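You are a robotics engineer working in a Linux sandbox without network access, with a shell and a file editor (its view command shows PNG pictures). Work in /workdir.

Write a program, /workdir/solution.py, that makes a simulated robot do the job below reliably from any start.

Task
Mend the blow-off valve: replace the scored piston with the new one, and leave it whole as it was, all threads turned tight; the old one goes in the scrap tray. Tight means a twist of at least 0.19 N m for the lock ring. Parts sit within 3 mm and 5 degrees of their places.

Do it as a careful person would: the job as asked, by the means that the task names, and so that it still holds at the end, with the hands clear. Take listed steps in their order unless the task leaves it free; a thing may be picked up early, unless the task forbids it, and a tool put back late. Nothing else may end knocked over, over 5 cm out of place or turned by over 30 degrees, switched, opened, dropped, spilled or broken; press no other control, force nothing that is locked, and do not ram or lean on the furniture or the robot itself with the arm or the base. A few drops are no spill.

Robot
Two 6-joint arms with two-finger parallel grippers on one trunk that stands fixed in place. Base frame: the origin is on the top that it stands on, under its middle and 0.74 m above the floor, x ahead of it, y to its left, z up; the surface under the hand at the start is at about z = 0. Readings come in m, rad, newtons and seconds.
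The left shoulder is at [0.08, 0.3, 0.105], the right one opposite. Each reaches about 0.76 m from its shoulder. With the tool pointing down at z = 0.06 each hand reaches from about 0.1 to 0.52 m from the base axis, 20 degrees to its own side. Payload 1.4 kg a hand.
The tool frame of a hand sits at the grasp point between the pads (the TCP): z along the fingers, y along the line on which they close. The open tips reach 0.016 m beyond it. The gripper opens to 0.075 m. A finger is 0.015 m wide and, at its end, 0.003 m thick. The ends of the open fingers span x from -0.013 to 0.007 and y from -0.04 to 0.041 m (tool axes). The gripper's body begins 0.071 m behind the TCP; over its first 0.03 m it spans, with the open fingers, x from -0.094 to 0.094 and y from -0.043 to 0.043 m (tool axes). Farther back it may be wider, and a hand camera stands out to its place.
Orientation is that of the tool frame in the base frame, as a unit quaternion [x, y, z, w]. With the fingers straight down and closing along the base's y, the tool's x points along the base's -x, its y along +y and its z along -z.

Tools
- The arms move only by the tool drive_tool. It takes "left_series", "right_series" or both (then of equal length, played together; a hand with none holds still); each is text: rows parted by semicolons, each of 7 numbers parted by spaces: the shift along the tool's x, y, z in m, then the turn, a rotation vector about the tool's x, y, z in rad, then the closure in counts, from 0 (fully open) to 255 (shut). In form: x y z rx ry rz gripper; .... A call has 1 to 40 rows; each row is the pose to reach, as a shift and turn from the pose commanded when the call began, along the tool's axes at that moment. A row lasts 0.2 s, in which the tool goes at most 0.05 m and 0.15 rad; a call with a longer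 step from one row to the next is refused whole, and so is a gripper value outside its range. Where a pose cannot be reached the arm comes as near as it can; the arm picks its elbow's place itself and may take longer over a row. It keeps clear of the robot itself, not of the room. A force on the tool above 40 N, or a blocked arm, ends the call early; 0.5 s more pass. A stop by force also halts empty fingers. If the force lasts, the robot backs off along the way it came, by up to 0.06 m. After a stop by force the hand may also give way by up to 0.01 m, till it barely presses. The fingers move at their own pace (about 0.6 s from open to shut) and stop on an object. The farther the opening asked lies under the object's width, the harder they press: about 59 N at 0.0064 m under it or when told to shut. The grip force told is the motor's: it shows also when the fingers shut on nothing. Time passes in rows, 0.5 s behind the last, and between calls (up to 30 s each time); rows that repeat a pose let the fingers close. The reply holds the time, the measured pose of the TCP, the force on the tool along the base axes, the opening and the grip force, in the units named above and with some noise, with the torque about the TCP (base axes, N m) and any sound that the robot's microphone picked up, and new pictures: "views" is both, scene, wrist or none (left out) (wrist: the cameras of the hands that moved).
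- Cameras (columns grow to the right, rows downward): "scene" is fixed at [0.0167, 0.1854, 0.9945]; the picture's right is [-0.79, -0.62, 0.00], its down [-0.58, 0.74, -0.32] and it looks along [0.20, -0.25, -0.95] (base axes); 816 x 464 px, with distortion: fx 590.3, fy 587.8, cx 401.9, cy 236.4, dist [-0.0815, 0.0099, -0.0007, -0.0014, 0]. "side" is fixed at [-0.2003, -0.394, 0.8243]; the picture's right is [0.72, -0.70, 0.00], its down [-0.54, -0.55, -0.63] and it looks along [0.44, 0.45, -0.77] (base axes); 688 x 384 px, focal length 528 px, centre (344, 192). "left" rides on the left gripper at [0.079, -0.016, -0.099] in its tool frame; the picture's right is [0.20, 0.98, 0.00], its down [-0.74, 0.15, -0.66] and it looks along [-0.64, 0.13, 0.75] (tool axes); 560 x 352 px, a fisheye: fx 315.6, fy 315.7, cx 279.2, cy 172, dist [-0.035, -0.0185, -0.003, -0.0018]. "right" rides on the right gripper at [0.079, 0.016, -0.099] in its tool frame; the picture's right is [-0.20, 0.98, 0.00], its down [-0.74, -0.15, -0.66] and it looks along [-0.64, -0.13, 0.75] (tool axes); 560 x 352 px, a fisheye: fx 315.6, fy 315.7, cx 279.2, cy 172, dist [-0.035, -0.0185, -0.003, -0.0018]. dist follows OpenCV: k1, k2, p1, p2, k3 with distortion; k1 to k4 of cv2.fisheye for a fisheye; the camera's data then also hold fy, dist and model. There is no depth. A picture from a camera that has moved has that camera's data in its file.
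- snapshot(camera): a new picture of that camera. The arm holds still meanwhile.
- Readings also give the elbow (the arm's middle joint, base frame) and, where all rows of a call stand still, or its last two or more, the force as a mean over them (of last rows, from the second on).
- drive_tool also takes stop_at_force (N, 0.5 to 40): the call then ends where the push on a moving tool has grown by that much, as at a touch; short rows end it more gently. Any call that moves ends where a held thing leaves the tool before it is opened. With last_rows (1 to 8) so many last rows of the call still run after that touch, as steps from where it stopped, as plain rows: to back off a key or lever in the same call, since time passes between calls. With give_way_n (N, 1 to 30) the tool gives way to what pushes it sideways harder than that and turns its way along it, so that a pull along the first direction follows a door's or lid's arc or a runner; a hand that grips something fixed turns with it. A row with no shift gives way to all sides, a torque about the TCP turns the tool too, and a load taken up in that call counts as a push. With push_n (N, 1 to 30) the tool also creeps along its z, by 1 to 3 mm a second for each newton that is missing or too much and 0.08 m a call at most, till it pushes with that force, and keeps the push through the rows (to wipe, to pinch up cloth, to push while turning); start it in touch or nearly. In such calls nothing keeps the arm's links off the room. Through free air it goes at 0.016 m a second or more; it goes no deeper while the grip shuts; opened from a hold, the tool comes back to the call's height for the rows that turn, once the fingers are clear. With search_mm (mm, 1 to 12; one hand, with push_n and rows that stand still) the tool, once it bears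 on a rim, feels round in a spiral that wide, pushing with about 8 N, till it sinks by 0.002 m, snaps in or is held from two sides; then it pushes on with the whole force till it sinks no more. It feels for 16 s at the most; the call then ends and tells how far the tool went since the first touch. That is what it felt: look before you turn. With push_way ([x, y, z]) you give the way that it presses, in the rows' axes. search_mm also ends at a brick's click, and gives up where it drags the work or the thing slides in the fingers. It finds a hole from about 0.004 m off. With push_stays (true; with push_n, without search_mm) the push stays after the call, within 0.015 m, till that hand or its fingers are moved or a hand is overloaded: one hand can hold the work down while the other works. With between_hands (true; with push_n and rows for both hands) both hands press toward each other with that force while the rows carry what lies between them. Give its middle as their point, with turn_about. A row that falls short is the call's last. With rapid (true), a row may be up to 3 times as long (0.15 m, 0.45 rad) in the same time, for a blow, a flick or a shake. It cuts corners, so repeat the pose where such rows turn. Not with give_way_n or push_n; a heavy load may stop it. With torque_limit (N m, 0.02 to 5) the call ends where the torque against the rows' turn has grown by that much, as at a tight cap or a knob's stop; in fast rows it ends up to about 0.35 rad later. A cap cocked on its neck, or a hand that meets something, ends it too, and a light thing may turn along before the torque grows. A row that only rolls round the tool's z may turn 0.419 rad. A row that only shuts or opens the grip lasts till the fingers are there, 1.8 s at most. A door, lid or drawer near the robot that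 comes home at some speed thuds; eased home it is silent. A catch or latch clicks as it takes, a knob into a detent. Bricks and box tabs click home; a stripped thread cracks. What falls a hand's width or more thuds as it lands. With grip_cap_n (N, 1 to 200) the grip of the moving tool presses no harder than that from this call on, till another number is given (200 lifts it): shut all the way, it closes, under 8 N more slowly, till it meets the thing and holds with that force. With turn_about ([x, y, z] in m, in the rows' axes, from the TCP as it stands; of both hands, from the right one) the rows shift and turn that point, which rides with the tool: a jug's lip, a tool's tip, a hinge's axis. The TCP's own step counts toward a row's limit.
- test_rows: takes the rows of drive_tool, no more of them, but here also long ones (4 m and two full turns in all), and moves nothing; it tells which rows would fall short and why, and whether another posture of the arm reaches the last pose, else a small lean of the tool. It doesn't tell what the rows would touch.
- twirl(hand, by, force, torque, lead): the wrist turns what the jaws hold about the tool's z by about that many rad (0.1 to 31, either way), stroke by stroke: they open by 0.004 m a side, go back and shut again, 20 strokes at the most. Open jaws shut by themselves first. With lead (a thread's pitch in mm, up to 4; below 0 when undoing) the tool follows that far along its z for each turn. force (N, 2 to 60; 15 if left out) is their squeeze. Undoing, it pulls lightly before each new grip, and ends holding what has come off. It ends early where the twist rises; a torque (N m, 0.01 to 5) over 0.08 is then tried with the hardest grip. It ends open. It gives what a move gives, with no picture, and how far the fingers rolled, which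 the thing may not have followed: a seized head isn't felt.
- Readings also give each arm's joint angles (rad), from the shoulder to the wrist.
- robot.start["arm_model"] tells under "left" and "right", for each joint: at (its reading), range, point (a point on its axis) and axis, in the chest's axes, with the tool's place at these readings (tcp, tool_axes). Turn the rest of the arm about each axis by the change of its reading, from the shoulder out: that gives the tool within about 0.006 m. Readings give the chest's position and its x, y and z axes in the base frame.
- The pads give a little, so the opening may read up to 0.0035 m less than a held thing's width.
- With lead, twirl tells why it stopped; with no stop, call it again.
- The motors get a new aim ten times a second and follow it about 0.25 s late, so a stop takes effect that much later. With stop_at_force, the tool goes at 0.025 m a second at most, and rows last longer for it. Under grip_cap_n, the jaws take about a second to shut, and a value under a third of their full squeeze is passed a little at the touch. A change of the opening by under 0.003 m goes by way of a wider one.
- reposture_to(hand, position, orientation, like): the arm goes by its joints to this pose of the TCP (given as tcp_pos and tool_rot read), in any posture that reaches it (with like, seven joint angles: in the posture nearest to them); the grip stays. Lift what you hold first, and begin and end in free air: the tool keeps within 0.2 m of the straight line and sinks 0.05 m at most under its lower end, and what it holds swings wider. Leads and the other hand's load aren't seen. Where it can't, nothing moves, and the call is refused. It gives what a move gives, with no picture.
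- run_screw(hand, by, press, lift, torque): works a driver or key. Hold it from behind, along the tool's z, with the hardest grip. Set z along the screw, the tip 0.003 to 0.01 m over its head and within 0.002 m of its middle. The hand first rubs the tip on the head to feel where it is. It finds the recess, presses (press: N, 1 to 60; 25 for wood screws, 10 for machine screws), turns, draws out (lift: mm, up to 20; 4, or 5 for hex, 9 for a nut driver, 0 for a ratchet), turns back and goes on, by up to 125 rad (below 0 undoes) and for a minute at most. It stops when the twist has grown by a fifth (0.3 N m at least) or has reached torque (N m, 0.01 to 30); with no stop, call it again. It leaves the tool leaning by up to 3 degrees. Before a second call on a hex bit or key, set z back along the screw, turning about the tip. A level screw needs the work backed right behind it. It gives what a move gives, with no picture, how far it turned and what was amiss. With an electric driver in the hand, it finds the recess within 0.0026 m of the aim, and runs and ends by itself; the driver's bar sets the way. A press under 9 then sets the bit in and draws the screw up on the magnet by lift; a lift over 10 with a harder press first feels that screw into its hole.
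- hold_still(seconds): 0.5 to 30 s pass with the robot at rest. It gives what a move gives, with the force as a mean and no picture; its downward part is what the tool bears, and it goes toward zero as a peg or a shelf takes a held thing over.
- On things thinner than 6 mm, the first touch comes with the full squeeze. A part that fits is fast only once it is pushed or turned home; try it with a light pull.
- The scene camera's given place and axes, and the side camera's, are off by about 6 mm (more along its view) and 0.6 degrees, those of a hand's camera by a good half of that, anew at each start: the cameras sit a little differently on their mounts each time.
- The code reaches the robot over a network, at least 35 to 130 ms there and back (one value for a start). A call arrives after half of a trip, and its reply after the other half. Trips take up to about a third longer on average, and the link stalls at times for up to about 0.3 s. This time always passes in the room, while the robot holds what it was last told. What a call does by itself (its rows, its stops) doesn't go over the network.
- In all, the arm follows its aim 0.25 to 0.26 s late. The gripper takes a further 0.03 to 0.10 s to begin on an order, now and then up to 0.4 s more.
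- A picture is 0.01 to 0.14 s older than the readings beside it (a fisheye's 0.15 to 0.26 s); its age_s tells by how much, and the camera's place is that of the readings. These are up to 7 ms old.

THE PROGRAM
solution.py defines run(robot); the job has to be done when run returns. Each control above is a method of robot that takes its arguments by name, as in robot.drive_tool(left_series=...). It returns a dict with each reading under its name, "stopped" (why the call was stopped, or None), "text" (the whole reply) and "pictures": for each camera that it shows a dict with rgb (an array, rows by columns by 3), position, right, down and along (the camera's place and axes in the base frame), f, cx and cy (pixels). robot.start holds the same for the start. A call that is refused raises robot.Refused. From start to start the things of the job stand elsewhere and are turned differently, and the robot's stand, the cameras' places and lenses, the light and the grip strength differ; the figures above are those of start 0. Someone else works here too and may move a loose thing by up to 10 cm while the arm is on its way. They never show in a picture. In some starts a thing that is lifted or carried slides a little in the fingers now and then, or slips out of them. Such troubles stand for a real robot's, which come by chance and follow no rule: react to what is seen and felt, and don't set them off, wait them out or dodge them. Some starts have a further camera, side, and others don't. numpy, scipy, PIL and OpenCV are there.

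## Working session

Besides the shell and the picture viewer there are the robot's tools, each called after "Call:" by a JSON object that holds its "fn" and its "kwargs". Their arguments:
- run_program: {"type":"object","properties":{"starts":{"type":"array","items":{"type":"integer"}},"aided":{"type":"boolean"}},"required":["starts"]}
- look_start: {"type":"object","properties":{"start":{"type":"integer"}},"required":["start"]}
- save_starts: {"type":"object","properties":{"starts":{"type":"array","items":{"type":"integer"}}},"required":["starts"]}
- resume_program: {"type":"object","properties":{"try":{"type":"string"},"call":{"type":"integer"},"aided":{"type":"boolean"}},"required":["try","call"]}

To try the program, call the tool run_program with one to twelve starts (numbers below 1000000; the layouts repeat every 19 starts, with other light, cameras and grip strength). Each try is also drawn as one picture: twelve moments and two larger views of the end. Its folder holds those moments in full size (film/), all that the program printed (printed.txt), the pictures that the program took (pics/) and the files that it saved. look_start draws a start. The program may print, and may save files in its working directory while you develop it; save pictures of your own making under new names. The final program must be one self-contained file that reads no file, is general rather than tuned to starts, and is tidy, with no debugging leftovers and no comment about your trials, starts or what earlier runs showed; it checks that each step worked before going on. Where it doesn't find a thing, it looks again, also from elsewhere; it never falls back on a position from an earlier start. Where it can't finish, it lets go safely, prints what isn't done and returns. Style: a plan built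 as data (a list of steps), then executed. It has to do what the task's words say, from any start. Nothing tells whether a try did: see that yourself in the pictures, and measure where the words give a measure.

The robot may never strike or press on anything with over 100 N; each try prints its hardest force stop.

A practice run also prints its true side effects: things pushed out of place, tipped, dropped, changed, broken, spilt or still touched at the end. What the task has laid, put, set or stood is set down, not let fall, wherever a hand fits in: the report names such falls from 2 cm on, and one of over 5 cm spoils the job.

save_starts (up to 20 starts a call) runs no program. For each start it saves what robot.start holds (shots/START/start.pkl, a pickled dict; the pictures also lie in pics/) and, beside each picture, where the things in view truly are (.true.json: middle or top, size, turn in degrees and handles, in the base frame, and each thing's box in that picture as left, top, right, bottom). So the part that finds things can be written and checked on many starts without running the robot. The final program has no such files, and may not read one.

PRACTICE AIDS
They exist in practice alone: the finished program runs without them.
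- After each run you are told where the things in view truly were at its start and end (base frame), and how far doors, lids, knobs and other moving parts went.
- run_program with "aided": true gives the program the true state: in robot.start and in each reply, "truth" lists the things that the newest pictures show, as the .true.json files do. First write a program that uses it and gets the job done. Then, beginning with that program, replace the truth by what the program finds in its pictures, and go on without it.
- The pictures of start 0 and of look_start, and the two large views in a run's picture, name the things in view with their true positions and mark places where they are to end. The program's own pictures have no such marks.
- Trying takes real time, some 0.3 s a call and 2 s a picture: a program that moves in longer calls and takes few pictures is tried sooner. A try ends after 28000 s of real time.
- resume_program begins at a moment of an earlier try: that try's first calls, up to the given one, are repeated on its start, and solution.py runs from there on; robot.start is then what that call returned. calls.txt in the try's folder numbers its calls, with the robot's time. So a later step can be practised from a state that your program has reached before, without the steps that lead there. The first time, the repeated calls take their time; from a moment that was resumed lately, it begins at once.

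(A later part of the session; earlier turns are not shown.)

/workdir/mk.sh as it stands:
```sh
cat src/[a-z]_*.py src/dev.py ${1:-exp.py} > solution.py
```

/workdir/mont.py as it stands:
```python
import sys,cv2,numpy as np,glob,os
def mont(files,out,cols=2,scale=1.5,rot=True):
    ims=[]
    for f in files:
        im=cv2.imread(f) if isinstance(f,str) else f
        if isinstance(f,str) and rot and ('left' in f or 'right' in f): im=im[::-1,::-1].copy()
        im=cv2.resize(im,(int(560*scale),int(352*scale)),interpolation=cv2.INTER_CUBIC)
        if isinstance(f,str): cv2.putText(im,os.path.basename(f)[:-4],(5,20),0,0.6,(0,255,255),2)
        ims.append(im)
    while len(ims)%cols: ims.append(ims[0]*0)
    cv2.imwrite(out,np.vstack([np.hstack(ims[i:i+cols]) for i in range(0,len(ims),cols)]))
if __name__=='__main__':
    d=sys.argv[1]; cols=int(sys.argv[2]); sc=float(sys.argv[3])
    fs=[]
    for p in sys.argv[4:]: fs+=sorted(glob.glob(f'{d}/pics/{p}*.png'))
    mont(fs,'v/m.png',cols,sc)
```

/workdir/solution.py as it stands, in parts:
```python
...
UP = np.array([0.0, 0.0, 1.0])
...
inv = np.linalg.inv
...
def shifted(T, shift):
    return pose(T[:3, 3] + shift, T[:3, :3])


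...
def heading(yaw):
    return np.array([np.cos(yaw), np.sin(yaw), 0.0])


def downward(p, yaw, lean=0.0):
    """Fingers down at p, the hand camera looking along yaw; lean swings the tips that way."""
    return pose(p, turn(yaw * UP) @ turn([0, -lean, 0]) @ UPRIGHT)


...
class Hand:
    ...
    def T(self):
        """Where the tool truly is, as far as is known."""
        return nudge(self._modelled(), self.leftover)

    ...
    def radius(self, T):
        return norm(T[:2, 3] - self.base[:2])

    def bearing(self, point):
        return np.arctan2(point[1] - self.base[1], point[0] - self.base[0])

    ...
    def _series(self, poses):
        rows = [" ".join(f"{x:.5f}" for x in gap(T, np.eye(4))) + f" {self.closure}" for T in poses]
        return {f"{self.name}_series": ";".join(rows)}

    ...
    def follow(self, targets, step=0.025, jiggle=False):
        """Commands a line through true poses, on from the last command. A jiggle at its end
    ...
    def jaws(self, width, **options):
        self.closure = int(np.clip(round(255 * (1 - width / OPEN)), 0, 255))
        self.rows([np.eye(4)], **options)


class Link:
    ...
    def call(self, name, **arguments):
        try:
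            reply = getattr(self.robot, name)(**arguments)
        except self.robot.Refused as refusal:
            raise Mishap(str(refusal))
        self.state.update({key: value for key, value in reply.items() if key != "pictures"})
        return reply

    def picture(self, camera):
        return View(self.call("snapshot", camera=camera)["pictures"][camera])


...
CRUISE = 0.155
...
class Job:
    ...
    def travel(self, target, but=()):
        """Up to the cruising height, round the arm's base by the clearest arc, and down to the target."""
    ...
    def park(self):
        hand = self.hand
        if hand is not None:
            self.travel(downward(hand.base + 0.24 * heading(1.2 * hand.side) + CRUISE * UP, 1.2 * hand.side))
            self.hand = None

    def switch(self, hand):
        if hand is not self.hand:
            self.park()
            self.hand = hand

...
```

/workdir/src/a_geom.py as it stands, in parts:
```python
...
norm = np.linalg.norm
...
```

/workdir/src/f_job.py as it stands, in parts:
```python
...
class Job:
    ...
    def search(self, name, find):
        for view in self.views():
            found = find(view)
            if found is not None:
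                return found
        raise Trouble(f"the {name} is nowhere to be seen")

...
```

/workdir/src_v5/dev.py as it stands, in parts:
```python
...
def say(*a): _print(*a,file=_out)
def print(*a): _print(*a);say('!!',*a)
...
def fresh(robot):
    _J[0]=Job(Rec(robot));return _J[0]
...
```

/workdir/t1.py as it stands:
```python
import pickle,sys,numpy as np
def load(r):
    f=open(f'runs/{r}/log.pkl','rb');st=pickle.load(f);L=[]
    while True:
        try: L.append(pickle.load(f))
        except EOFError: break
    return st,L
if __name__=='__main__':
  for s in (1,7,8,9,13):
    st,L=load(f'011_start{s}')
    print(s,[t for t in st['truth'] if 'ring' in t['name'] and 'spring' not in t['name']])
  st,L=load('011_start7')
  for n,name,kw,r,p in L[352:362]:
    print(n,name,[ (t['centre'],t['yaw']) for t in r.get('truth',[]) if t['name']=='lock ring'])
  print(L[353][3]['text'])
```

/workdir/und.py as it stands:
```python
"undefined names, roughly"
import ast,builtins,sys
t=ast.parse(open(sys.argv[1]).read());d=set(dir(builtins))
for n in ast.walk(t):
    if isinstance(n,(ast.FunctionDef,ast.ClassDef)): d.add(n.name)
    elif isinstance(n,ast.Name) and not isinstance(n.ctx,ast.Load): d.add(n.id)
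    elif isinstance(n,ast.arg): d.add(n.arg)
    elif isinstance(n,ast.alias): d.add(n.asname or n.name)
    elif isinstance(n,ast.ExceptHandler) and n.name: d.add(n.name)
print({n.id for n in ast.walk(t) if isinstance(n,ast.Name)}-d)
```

```bash
cd /workdir && cp solution.py final_v2.py && rm -rf src_v6 && cp -r src src_v6 && cat > exp13.py <<'E'
@guarded
def run(robot):
    job=fresh(robot)
    for hand in job.hands:
        job.hand,T=hand,hand.T
        hand.follow([shifted(T,(0.22-hand.radius(T))*heading(hand.bearing(T[:3,3]))+0.02*UP)])
        job.park()
    out=[];shown=0
    for hand in job.hands:
        job.switch(hand)
        job.travel(downward(hand.base+0.22*heading(-0.9*hand.side)+CRUISE*UP,-1.4*hand.side))
        for width in (0.05,):
          hand.jaws(width)
          for way in (0,0.7*hand.side,-0.7*hand.side):
            for off in (0,0.4,0.8,1.2,1.57):
              for lean in (0,0.3,0.55,0.78,0.95):
                yaw=way+np.pi+off*hand.side
                rs=np.arange(0.19,0.04,-0.005)
                poses=[downward(0.2*heading(way)+0.12*UP,yaw),downward(0.2*heading(way)+0.08*UP,yaw,lean)]+[downward(r*heading(way)+0.02*UP,yaw,lean) for r in rs]
                txt=job.link.call('test_rows',**hand._series([inv(hand.aim)@T for T in poses]))['text']
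                out.append((hand.name,way,off,lean,yaw,txt))
                if shown<8: say(hand.name,way,off,lean,txt);shown+=1
    _pk.dump(out,open('probe.pkl','wb'))
    job.link.picture('scene')
E
sh mk.sh exp13.py && python3 und.py solution.py
```

```text
set()
```

Call:
{"fn": "run_program", "kwargs": {"starts": [1005], "aided": true}}

```text
start 1005: the program ran to its end; ended at 47 s after 160 calls; force stops 0; side effects: none; picture: runs/024_start1005/film.png
truly, at the start (base frame, m): new piston middle [0.22, 0.021, 0.027], turned -80.0 degrees; valve dome middle [0.315, 0.08, 0.088], turned -90.0 degrees; lock ring middle [0.315, 0.08, 0.062], turned -90.0 degrees; scrap top [0.3, -0.11, 0.004], turned -90.0 degrees; scrap tray middle [0.3, -0.11, 0.015], turned -90.0 degrees; leaflet middle [0.58, 0.058, 0.133], turned -93.0 degrees; aerosol can middle [0.73, -0.48, 0.098], turned -76.0 degrees
truly, at the end (base frame, m): new piston middle [0.22, 0.021, 0.027], turned -80.0 degrees; valve dome middle [0.315, 0.08, 0.088], turned -90.0 degrees; lock ring middle [0.315, 0.08, 0.062], turned -90.0 degrees; scrap top [0.3, -0.11, 0.004], turned -90.0 degrees; scrap tray middle [0.3, -0.11, 0.015], turned -90.0 degrees; leaflet middle [0.58, 0.058, 0.133], turned -93.0 degrees
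```

```bash
cd /workdir && cut -c1-700 runs/024_start1005/out.txt | head -40; ls runs/024_start1005/pics
```

```text
#1 6 t2 l [281.  296.6 129.3] tilt [-1.4 -0.3] roll 1 F [2.2, 0.4, 0.4] Tz 0.01 w 75.0 0.0
-- park
#2 21 t7 l [147.1 523.8 154.8] tilt [ 0.1 -0.1] roll 0 F [-1.0, -0.3, -0.5] Tz -0.01 w 75.0 0.2
#3 6 t8 r [ 279.6 -298.3  137.1] tilt [-2.1  0.2] roll -1 F [0.9, 0.0, 1.0] Tz 0.0 w 75.0 0.0
-- park
#4 20 t13 r [ 146.9 -524.2  155.5] tilt [-0.   0.2] roll -0 F [-0.1, 0.2, -0.8] Tz -0.07 w 75.0 0.1
-- park
#5 28 t19 l [195.4 128.7 153.8] tilt [0.  0.4] roll -28 F [-2.3, 2.2, -2.7] Tz 0.03 w 75.0 0.1
#6 1 t20 l [195.6 128.  154.2] tilt [-0.   0.3] roll -28 F [-0.6, 0.8, -2.1] Tz 0.02 w 50.0 0.1
left 0 0 0 left hand would fall short: row 16, 17, 18, 19, 20, 21, 22, 23, 24, 25, 26, 27, 28, 29, 30, 31, 32 (row 16: the arm would meet the robot's body; short by 0.004 m and 0.0 rad; no clear posture reaches the last pose from here)
left 0 0 0.3 left hand would fall short: row 24, 25, 26, 27, 28, 29, 30, 31, 32 (row 24: the arm would meet the robot's body; short by 0.003 m and 0.0 rad; no clear posture reaches the last pose from here)
left 0 0 0.55 left hand would fall short: row 2, 3, 4, 5, 6, 7, 8, 9, 10, 29, 30, 31, 32 (row 2: joint 6 at its end (1 is at the shoulder); short by 0.014 m and 0.209 rad; no clear posture reaches the last pose from here)
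left 0 0 0.78 left hand would fall short: row 2, 3, 4, 5, 6, 7, 8, 9, 10, 11, 12, 13, 14, 15, 16, 17, 18, 19, 20, 21, 22, 30, 31, 32 (row 2: joint 6 at its end (1 is at the shoulder); short by 0.02 m and 0.436 rad; no clear posture reaches the last pose from here)
left 0 0 0.95 left hand would fall short: row 2, 3, 4, 5, 6, 7, 8, 9, 10, 11, 12, 13, 14, 15, 16, 17, 18, 19, 20, 21, 22, 23, 24, 25, 26, 27, 28, 29, 30, 31, 32 (row 2: joint 6 at its end (1 is at the shoulder); short by 0.023 m and 0.628 rad; no clear posture reaches the last pose from here)
left 0 0.4 0 left hand would fall short: row 14, 15, 16, 17, 18, 19, 20, 21, 22, 23, 24, 25, 26, 27, 28, 29, 30, 31, 32 (row 14: the arm would meet the robot's body; short by 0.003 m and 0.0 rad; no clear posture reaches the last pose from here)
left 0 0.4 0.3 left hand would fall short: row 20, 21, 22, 23, 24, 25, 26, 27, 28, 29, 30, 31, 32 (row 20: the arm would meet the robot's body; short by 0.005 m and 0.0 rad; no clear posture reaches the last pose from here)
left 0 0.4 0.55 left hand would fall short: row 26, 27, 28, 29, 30, 31, 32 (row 26: the arm would meet the robot's body; short by 0.006 m and 0.0 rad; no clear posture reaches the last pose from here)
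-- park
#82 29 t33 l [147.5 522.3 155. ] tilt [-0.2 -0.4] roll 0 F [0.1, -1.7, -1.5] Tz 0.0 w 50.0 0.0
#83 29 t40 r [ 196.6 -127.7  154.7] tilt [-0.2 -0.1] roll 29 F [-0.2, 0.9, 0.6] Tz 0.03 w 75.0 0.1
#84 1 t41 r [ 196.5 -127.6  154.7] tilt [-0.2 -0.1] roll 29 F [-0.4, -0.2, 0.7] Tz -0.02 w 50.0 0.0
000_left.json
000_left.png
000_right.json
000_right.png
000_scene.json
000_scene.png
000_side.json
000_side.png
167_scene.json
167_scene.png
```

```bash
cd /workdir && cat > pr1.py <<'E'
import pickle,re,numpy as np,sys
out=pickle.load(open(sys.argv[1],'rb'))
rs=np.arange(0.19,0.04,-0.005)
last=None
for h,way,off,lean,yaw,txt in out:
    m=re.search(r'row ([\d, ]+) \(',txt); bad=set(map(int,m[1].split(','))) if m else set()
    s=''.join('x' if i+3 in bad else '.' for i in range(30))
    ok=[rs[i] for i in range(30) if i+3 not in bad]
    why=re.search(r'\(row \d+: ([^;(]*)',txt)
    if (h,way,off)!=last: print()
    last=h,way,off
    print(h[0],'way %.1f off %.1f lean %.2f'%(way,off,lean),s,'min %s'%(round(min(ok)*1000) if ok else None),why and why[1][:14],end=' | ' if 0 else '\n')
E
python3 pr1.py runs/024_start1005/probe.pkl | head -92
```

```text
l way 0.0 off 0.0 lean 0.00 .............xxxxxxxxxxxxxxxxx min 130 the arm would 
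l way 0.0 off 0.0 lean 0.30 .....................xxxxxxxxx min 90 the arm would 
l way 0.0 off 0.0 lean 0.55 xxxxxxxx..................xxxx min 65 joint 6 at its
l way 0.0 off 0.0 lean 0.78 xxxxxxxxxxxxxxxxxxxx.......xxx min 60 joint 6 at its
l way 0.0 off 0.0 lean 0.95 xxxxxxxxxxxxxxxxxxxxxxxxxxxxxx min None joint 6 at its

l way 0.0 off 0.4 lean 0.00 ...........xxxxxxxxxxxxxxxxxxx min 140 the arm would 
l way 0.0 off 0.4 lean 0.30 .................xxxxxxxxxxxxx min 110 the arm would 
l way 0.0 off 0.4 lean 0.55 .......................xxxxxxx min 80 the arm would 
l way 0.0 off 0.4 lean 0.78 ........................xxxxxx min 75 the arm would 
l way 0.0 off 0.4 lean 0.95 x........................xxxxx min 70 joint 6 at its

l way 0.0 off 0.8 lean 0.00 ................xxxxxxxxxxxxxx min 115 the arm would 
l way 0.0 off 0.8 lean 0.30 .................xxxxxxxxxxxxx min 110 the arm would 
l way 0.0 off 0.8 lean 0.55 .....................xxxxxxxxx min 90 the arm would 
l way 0.0 off 0.8 lean 0.78 ......................xxxxxxxx min 85 the arm would 
l way 0.0 off 0.8 lean 0.95 .......................xxxxxxx min 80 the arm would 

l way 0.0 off 1.2 lean 0.00 ...................xxxxxxxxxxx min 100 the arm would 
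l way 0.0 off 1.2 lean 0.30 ....................xxxxxxxxxx min 95 the arm would 
l way 0.0 off 1.2 lean 0.55 .....................xxxxxxxxx min 90 the arm would 
l way 0.0 off 1.2 lean 0.78 .....................xxxxxxxxx min 90 the arm would 
l way 0.0 off 1.2 lean 0.95 ......................xxxxxxxx min 85 the arm would 

l way 0.0 off 1.6 lean 0.00 ....................xxxxxxxxxx min 95 the arm would 
l way 0.0 off 1.6 lean 0.30 ....................xxxxxxxxxx min 95 the arm would 
l way 0.0 off 1.6 lean 0.55 ....................xxxxxxxxxx min 95 the arm would 
l way 0.0 off 1.6 lean 0.78 .....................xxxxxxxxx min 90 the arm would 
l way 0.0 off 1.6 lean 0.95 .....................xxxxxxxxx min 90 the arm would 

l way 0.7 off 0.0 lean 0.00 .............xxxxxxxxxxxxxxxxx min 130 the arm would 
l way 0.7 off 0.0 lean 0.30 .....................xxxxxxxxx min 90 the arm would 
l way 0.7 off 0.0 lean 0.55 ..........................xxxx min 65 the arm would 
l way 0.7 off 0.0 lean 0.78 ...........................xxx min 60 the arm would 
l way 0.7 off 0.0 lean 0.95 x..........................xxx min 60 joint 6 at its

l way 0.7 off 0.4 lean 0.00 ...........xxxxxxxxxxxxxxxxxxx min 140 the arm would 
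l way 0.7 off 0.4 lean 0.30 .................xxxxxxxxxxxxx min 110 the arm would 
l way 0.7 off 0.4 lean 0.55 .......................xxxxxxx min 80 the arm would 
l way 0.7 off 0.4 lean 0.78 ........................xxxxxx min 75 the arm would 
l way 0.7 off 0.4 lean 0.95 .........................xxxxx min 70 the arm would 

l way 0.7 off 0.8 lean 0.00 ................xxxxxxxxxxxxxx min 115 the arm would 
l way 0.7 off 0.8 lean 0.30 .................xxxxxxxxxxxxx min 110 the arm would 
l way 0.7 off 0.8 lean 0.55 .......xxxxxxxxxxxxxxxxxxxxxxx min 160 the arm would 
l way 0.7 off 0.8 lean 0.78 ......xxxxxxxxxxxxxxxxxxxxxxxx min 165 the arm would 
l way 0.7 off 0.8 lean 0.95 .........xxxxxxxxxxxxxxxxxxxxx min 150 the arm would 

l way 0.7 off 1.2 lean 0.00 ...................xxxxxxxxxxx min 100 the arm would 
l way 0.7 off 1.2 lean 0.30 xxxxxx..............xxxxxxxxxx min 95 the arm would 
l way 0.7 off 1.2 lean 0.55 xxxxxxxxxxxxxxxxxxxxxxxxxxxxxx min None the arm would 
l way 0.7 off 1.2 lean 0.78 xxxxxxxxxxxxxxxxxxxxxxxxxxxxxx min None the arm would 
l way 0.7 off 1.2 lean 0.95 xxxxxxxxxxxxxxxxxxxxxxxxxxxxxx min None the arm would 

l way 0.7 off 1.6 lean 0.00 ....................xxxxxxxxxx min 95 the arm would 
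l way 0.7 off 1.6 lean 0.30 ....................xxxxxxxxxx min 95 the arm would 
l way 0.7 off 1.6 lean 0.55 xxxxxxxxxxxxxxxxxxxxxxxxxxxxxx min None the arm would 
l way 0.7 off 1.6 lean 0.78 xxxxxxxxxxxxxxxxxxxxxxxxxxxxxx min None the arm would 
l way 0.7 off 1.6 lean 0.95 xxxxxxxxxxxxxxxxxxxxxxxxxxxxxx min None the arm would 

l way -0.7 off 0.0 lean 0.00 xxxxxxxxxxxxxxxxxxxxxxxxxxxxxx min None joint 6 at its
l way -0.7 off 0.0 lean 0.30 xxxxxxxxxxxxxxxxxxxxxxxxxxxxxx min None joint 6 at its
l way -0.7 off 0.0 lean 0.55 xxxxxxxxxxxxxxxxxxxxxxxxxxxxxx min None joint 6 at its
l way -0.7 off 0.0 lean 0.78 xxxxxxxxxxxxxxxxxxxxxxxxxxxxxx min None joint 6 at its
l way -0.7 off 0.0 lean 0.95 xxxxxxxxxxxxxxxxxxxxxxxxxxxxxx min None joint 6 at its

l way -0.7 off 0.4 lean 0.00 ...........xxxxxxxxxxxxxxxxxxx min 140 the arm would 
l way -0.7 off 0.4 lean 0.30 xxxx.............xxxxxxxxxxxxx min 110 joint 4, 6 at 
l way -0.7 off 0.4 lean 0.55 xxxxxxxxxxxxxxxxxxxxx.xxxxxxxx min 85 joint 4, 6 at 
l way -0.7 off 0.4 lean 0.78 xxxxxxxxxxxxxxxxxxxxxxxxxxxxxx min None joint 4, 6 at 
l way -0.7 off 0.4 lean 0.95 xxxxxxxxxxxxxxxxxxxxxxxxxxxxxx min None joint 4, 6 at 

l way -0.7 off 0.8 lean 0.00 ................xxxxxxxxxxxxxx min 115 the arm would 
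l way -0.7 off 0.8 lean 0.30 .................xxxxxxxxxxxxx min 110 the arm would 
l way -0.7 off 0.8 lean 0.55 .....................xxxxxxxxx min 90 joint 4 at its
l way -0.7 off 0.8 lean 0.78 x.....................xxxxxxxx min 85 joint 4 at its
l way -0.7 off 0.8 lean 0.95 xxxxx..................xxxxxxx min 80 joint 4 at its

l way -0.7 off 1.2 lean 0.00 ...................xxxxxxxxxxx min 100 joint 4 at its
l way -0.7 off 1.2 lean 0.30 ....................xxxxxxxxxx min 95 joint 4 at its
l way -0.7 off 1.2 lean 0.55 .....................xxxxxxxxx min 90 joint 4 at its
l way -0.7 off 1.2 lean 0.78 .....................xxxxxxxxx min 90 joint 4 at its
l way -0.7 off 1.2 lean 0.95 ......................xxxxxxxx min 85 joint 4 at its

l way -0.7 off 1.6 lean 0.00 ....................xxxxxxxxxx min 95 joint 4 at its
l way -0.7 off 1.6 lean 0.30 ....................xxxxxxxxxx min 95 joint 4 at its
l way -0.7 off 1.6 lean 0.55 ....................xxxxxxxxxx min 95 joint 4 at its
l way -0.7 off 1.6 lean 0.78 .....................xxxxxxxxx min 90 joint 4 at its
l way -0.7 off 1.6 lean 0.95 .....................xxxxxxxxx min 90 joint 4 at its

r way 0.0 off 0.0 lean 0.00 .............xxxxxxxxxxxxxxxxx min 130 the arm would 
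```

```bash
cd /workdir && python3 - <<'E'
import cv2
from mont import mont
a=cv2.imread('runs/023_start1005/pics/271_scene.png');c=a[280:440,400:600]
mont(['runs/023_start1005/pics/290_left.png','runs/023_start1005/pics/297_right.png','runs/023_start1005/pics/000_side.png',cv2.resize(c,(560,448))[48:400]],'v/m.png',2,1.4)
E
```

```text
(no output)
```

View /workdir/v/m.png

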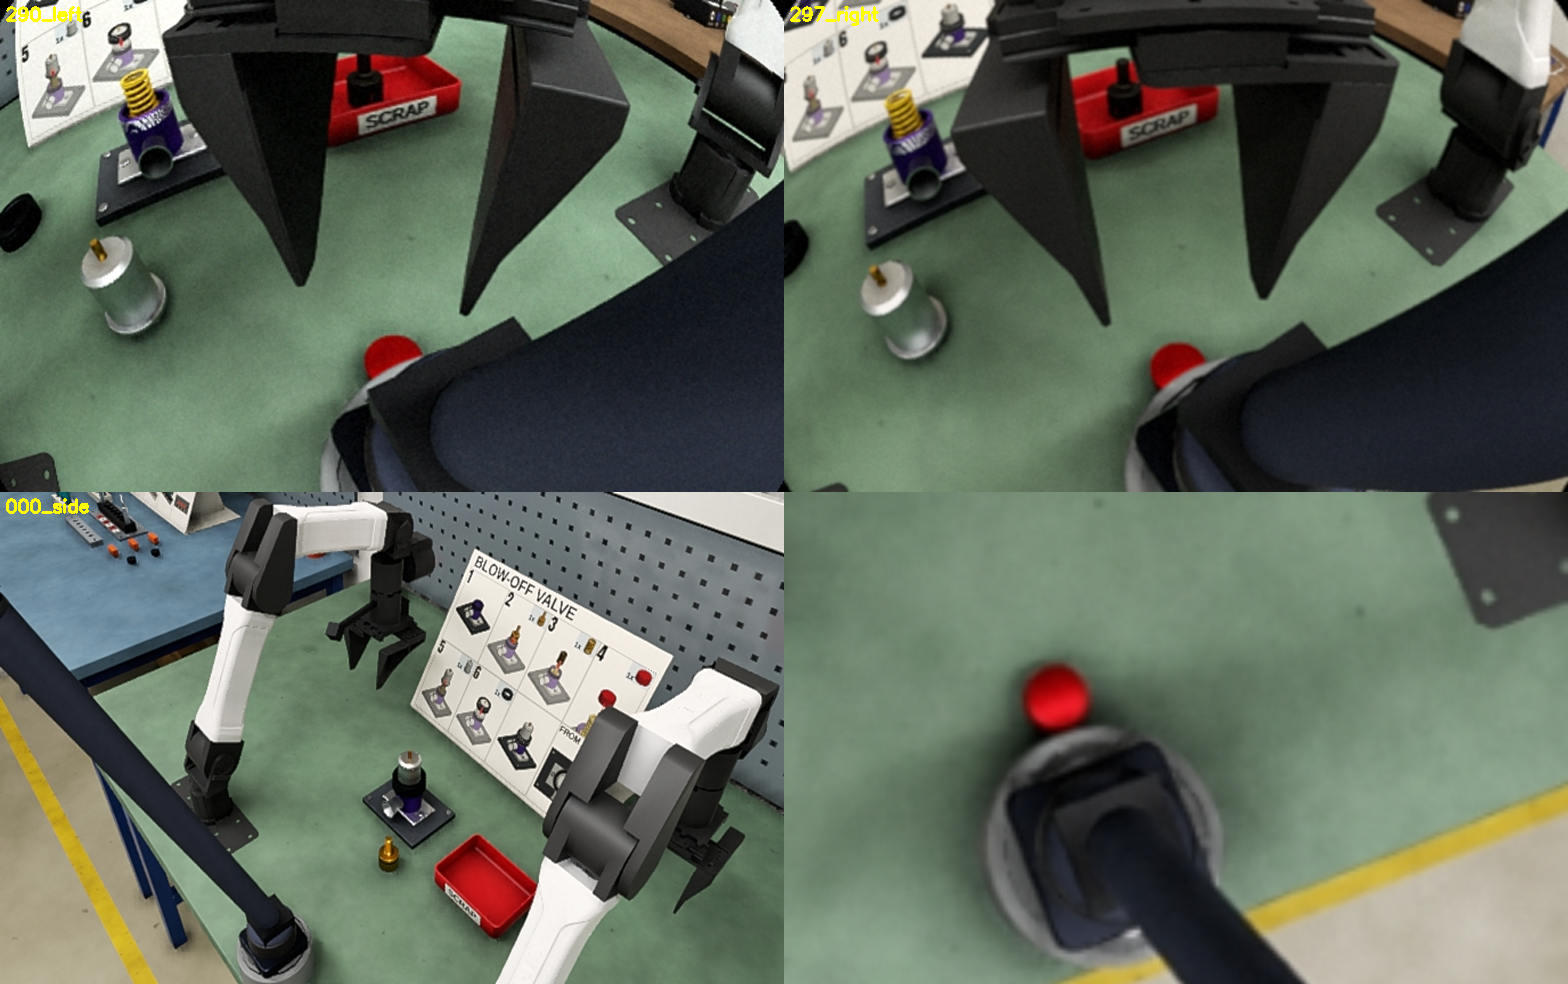

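```bash
cd /workdir && nproc; grep -h "out of reach" runs/*/out.txt | cut -c1-330 | head -5; cat ov.py | head -40; cat exp12.py; grep -h "^!!" runs/0{11,13,16,18,21}_*/out.txt | sort | uniq -c | sort -rn | cut -c1-170
```

```text
2
   # 236 drive_tool TEXT ["left hand out of reach, approached as far as the arm can: row 24 (row 24: the arm would meet the robot's body; short by 0.012 m and 0.122 rad)"]
   # 240 drive_tool TEXT ["left hand out of reach, approached as far as the arm can: row 24 (row 24: the arm would meet the robot's body; short by 0.012 m and 0.122 rad)"]
   # 243 drive_tool TEXT ["left hand out of reach, approached as far as the arm can: row 24 (row 24: the arm would meet the robot's body; short by 0.011 m and 0.122 rad)"]
   # 246 drive_tool TEXT ["left hand out of reach, approached as far as the arm can: row 21 (row 21: the arm would meet the robot's body; short by 0.012 m and 0.122 rad)"]
   # 249 drive_tool TEXT ["left hand out of reach, approached as far as the arm can: row 23 (row 23: the arm would meet the robot's body; short by 0.013 m and 0.122 rad)"]
"offline helpers on top of src"
import glob,pickle,os,sys
for f in sorted(glob.glob('/workdir/src/[a-z]_*.py')): exec(compile(open(f).read(),f,'exec'))
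np.set_printoptions(precision=2,suppress=True,linewidth=200)
def lv(p):
    f=sorted(glob.glob(p if p.startswith('/') or p.startswith('runs') else 'runs/'+p))[0]
    v=View.__new__(View);v.__dict__.update(pickle.load(open(f,'rb')));v.image=cv2.GaussianBlur(v.rgb.astype(np.float32),(0,0),0.7);v.name=os.path.basename(f)[:-4];return v
def crop(v,centre=None,half=90,size=450,draws=(),gain=1.0,gamma=1.0):
    c=np.array([280,176.]) if centre is None else (v.project(centre) if len(centre)==3 else np.array(centre,float))
    s=size/2/half;sg=-1 if v.fisheye else 1
    M=np.array([[sg*s,0,size/2-sg*s*c[0]],[0,sg*s,size/2-sg*s*c[1]]])
    im=cv2.warpAffine(v.rgb[...,::-1].copy(),M,(size,size),flags=cv2.INTER_CUBIC)
    im=np.clip(255*(im/255.*gain)**gamma,0,255).astype(np.uint8)
    for P,col in draws:
        if len(P)==0: continue
        uv=(v.project(P) if np.shape(P)[1]==3 else np.array(P))@M[:,:2].T+M[:,2]
        for u in uv: cv2.circle(im,(int(u[0]*16),int(u[1]*16)),16,col,-1,cv2.LINE_AA,4)
    cv2.putText(im,getattr(v,'name',''),(3,14),0,0.5,(0,255,255),1)
    return im
def tile(ims,cols,out='v/m.png'):
    ims=list(ims)
    while len(ims)%cols: ims.append(ims[0]*0)
    cv2.imwrite(out,np.vstack([np.hstack(ims[i:i+cols]) for i in range(0,len(ims),cols)]))
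def full(v,scale=1,draws=()):
    im=cv2.resize(v.rgb[...,::-1].copy(),None,fx=scale,fy=scale,interpolation=cv2.INTER_CUBIC)
    for P,col in draws:
        if len(P)==0: continue
        for u in ((v.project(P) if np.shape(P)[1]==3 else np.array(P))+.5)*scale-.5: cv2.circle(im,(int(u[0]*16),int(u[1]*16)),14,col,-1,cv2.LINE_AA,4)
    if v.fisheye: im=im[::-1,::-1].copy()
    cv2.putText(im,getattr(v,'name',''),(3,14),0,0.5,(0,255,255),1)
    return im
import types
def state(p):
    sys.modules.setdefault('<run_path>',types.ModuleType('<run_path>')).__dict__.update(globals())
    return pickle.load(open(sorted(glob.glob('runs/'+p))[0],'rb'))
def dims(make,p0,obs,sig=1.5,blurs=(3,2,1.3,.9,.7,.7),spread=None,fixed=()):
    "make(p)->shape; obs=[(view,T,others,spread)]; fits p (mm) with each pose free within its spread"
    names=list(p0);p=np.array([p0[k] for k in names],float);pp=p.copy();Ts=[o[1] for o in obs];n=len(p)
    sg=np.array([1e-3 if k in fixed else sig for k in names])
    for blur in blurs:
@guarded
def run(robot):
    job,step=restore(robot,'019_start31',420)
    for part in SEAT,RING,SPRING,DOME,NEW_PISTON:
        job.bench.loose.pop(part)
    for part in NEW_PISTON,SEAT,RING,SPRING,DOME:
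        job.locate(part)
    play(job,step)
     14 !! screw_on (lock ring): the lock ring does not stand where it should
     13 !! put_on (new piston): the new piston does not stand where it should
     10 !! scrap (scored piston): something is in the way of the scored piston
      7 !! in carry_out
      6 !! put_on (new piston): the new piston does not sit in its place
      5 !! put_on (spring seat): the left hand fell short
      4 !! put_on (new piston): the fingers have shut on nothing
      3 !! ouble(f"the {name} is nowhere to be seen")
      2 !! put_on (spring seat): the spring seat is not where it should be
      2 !! put_on (dome): the dome slid in the fingers
      1 !! screw_on (lock ring): the lock ring is not where it should be
      1 !! screw_on (lock ring): the lock ring does not sit in its place
      1 !! scrap (scored piston): the scrap tray is not where it should be
      1 !! scrap (scored piston): the scored piston does not stand where it should
      1 !! put_on (spring): the spring does not stand where it should
      1 !! put_on (spring seat): the spring seat does not stand where it should
      1 !! put_on (new piston): the new piston is not where it should be
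      1 !! put_on (new piston): stopped in row 12 (left hand): the held thing left the tool; the commanded pose is now the measured one
      1 !! put_on (dome): stopped in row 8 (left hand): the held thing left the tool; the commanded pose is now the measured one
      1 !! lay_aside (dome): the dome slid in the fingers
```

```bash
cd /workdir && cat > mv.py <<'E'
"shifts of resting parts while no hand holds them"
import sys,glob,numpy as np
from t1 import load
for a in sys.argv[1:]:
  for d in sorted(glob.glob('runs/'+a)):
    try: st,L=load(d[5:])
    except Exception as e: continue
    last={t['name']:np.array(t['centre']) for t in st.get('truth',[]) if 'centre' in t}
    for n,name,kw,r,p in L:
        for t in r.get('truth',[]):
            if 'centre' not in t: continue
            c=np.array(t['centre']);o=last.get(t['name'])
            if o is not None and abs(o[2]-c[2])<0.002 and np.linalg.norm(c-o)>0.012 and c[2]<0.033: print(d[5:],n,t['name'],o[:2],'->',c[:2],'%.0f mm'%(np.linalg.norm(c-o)*1e3))
            last[t['name']]=c
E
python3 mv.py '01[1368]_*' '021_*'
```

```text
011_start3 176 new piston [0.3   0.238] -> [0.225 0.211] 80 mm
016_start14 165 new piston [0.182 0.112] -> [0.242 0.106] 60 mm
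016_start19 289 lock ring [ 0.329 -0.264] -> [ 0.367 -0.3  ] 52 mm
016_start20 231 spring seat [0.266 0.179] -> [0.28  0.228] 51 mm
016_start24 200 piston spring [0.371 0.171] -> [0.365 0.116] 55 mm
018_start28 293 lock ring [ 0.165 -0.074] -> [ 0.071 -0.073] 94 mm
021_start57 303 lock ring [ 0.357 -0.293] -> [ 0.314 -0.263] 52 mm
021_start59 211 spring seat [ 0.267 -0.354] -> [ 0.295 -0.261] 97 mm
021_start62 160 new piston [0.143 0.118] -> [0.167 0.064] 59 mm
021_start64 226 spring seat [ 0.163 -0.018] -> [0.227 0.046] 91 mm
```

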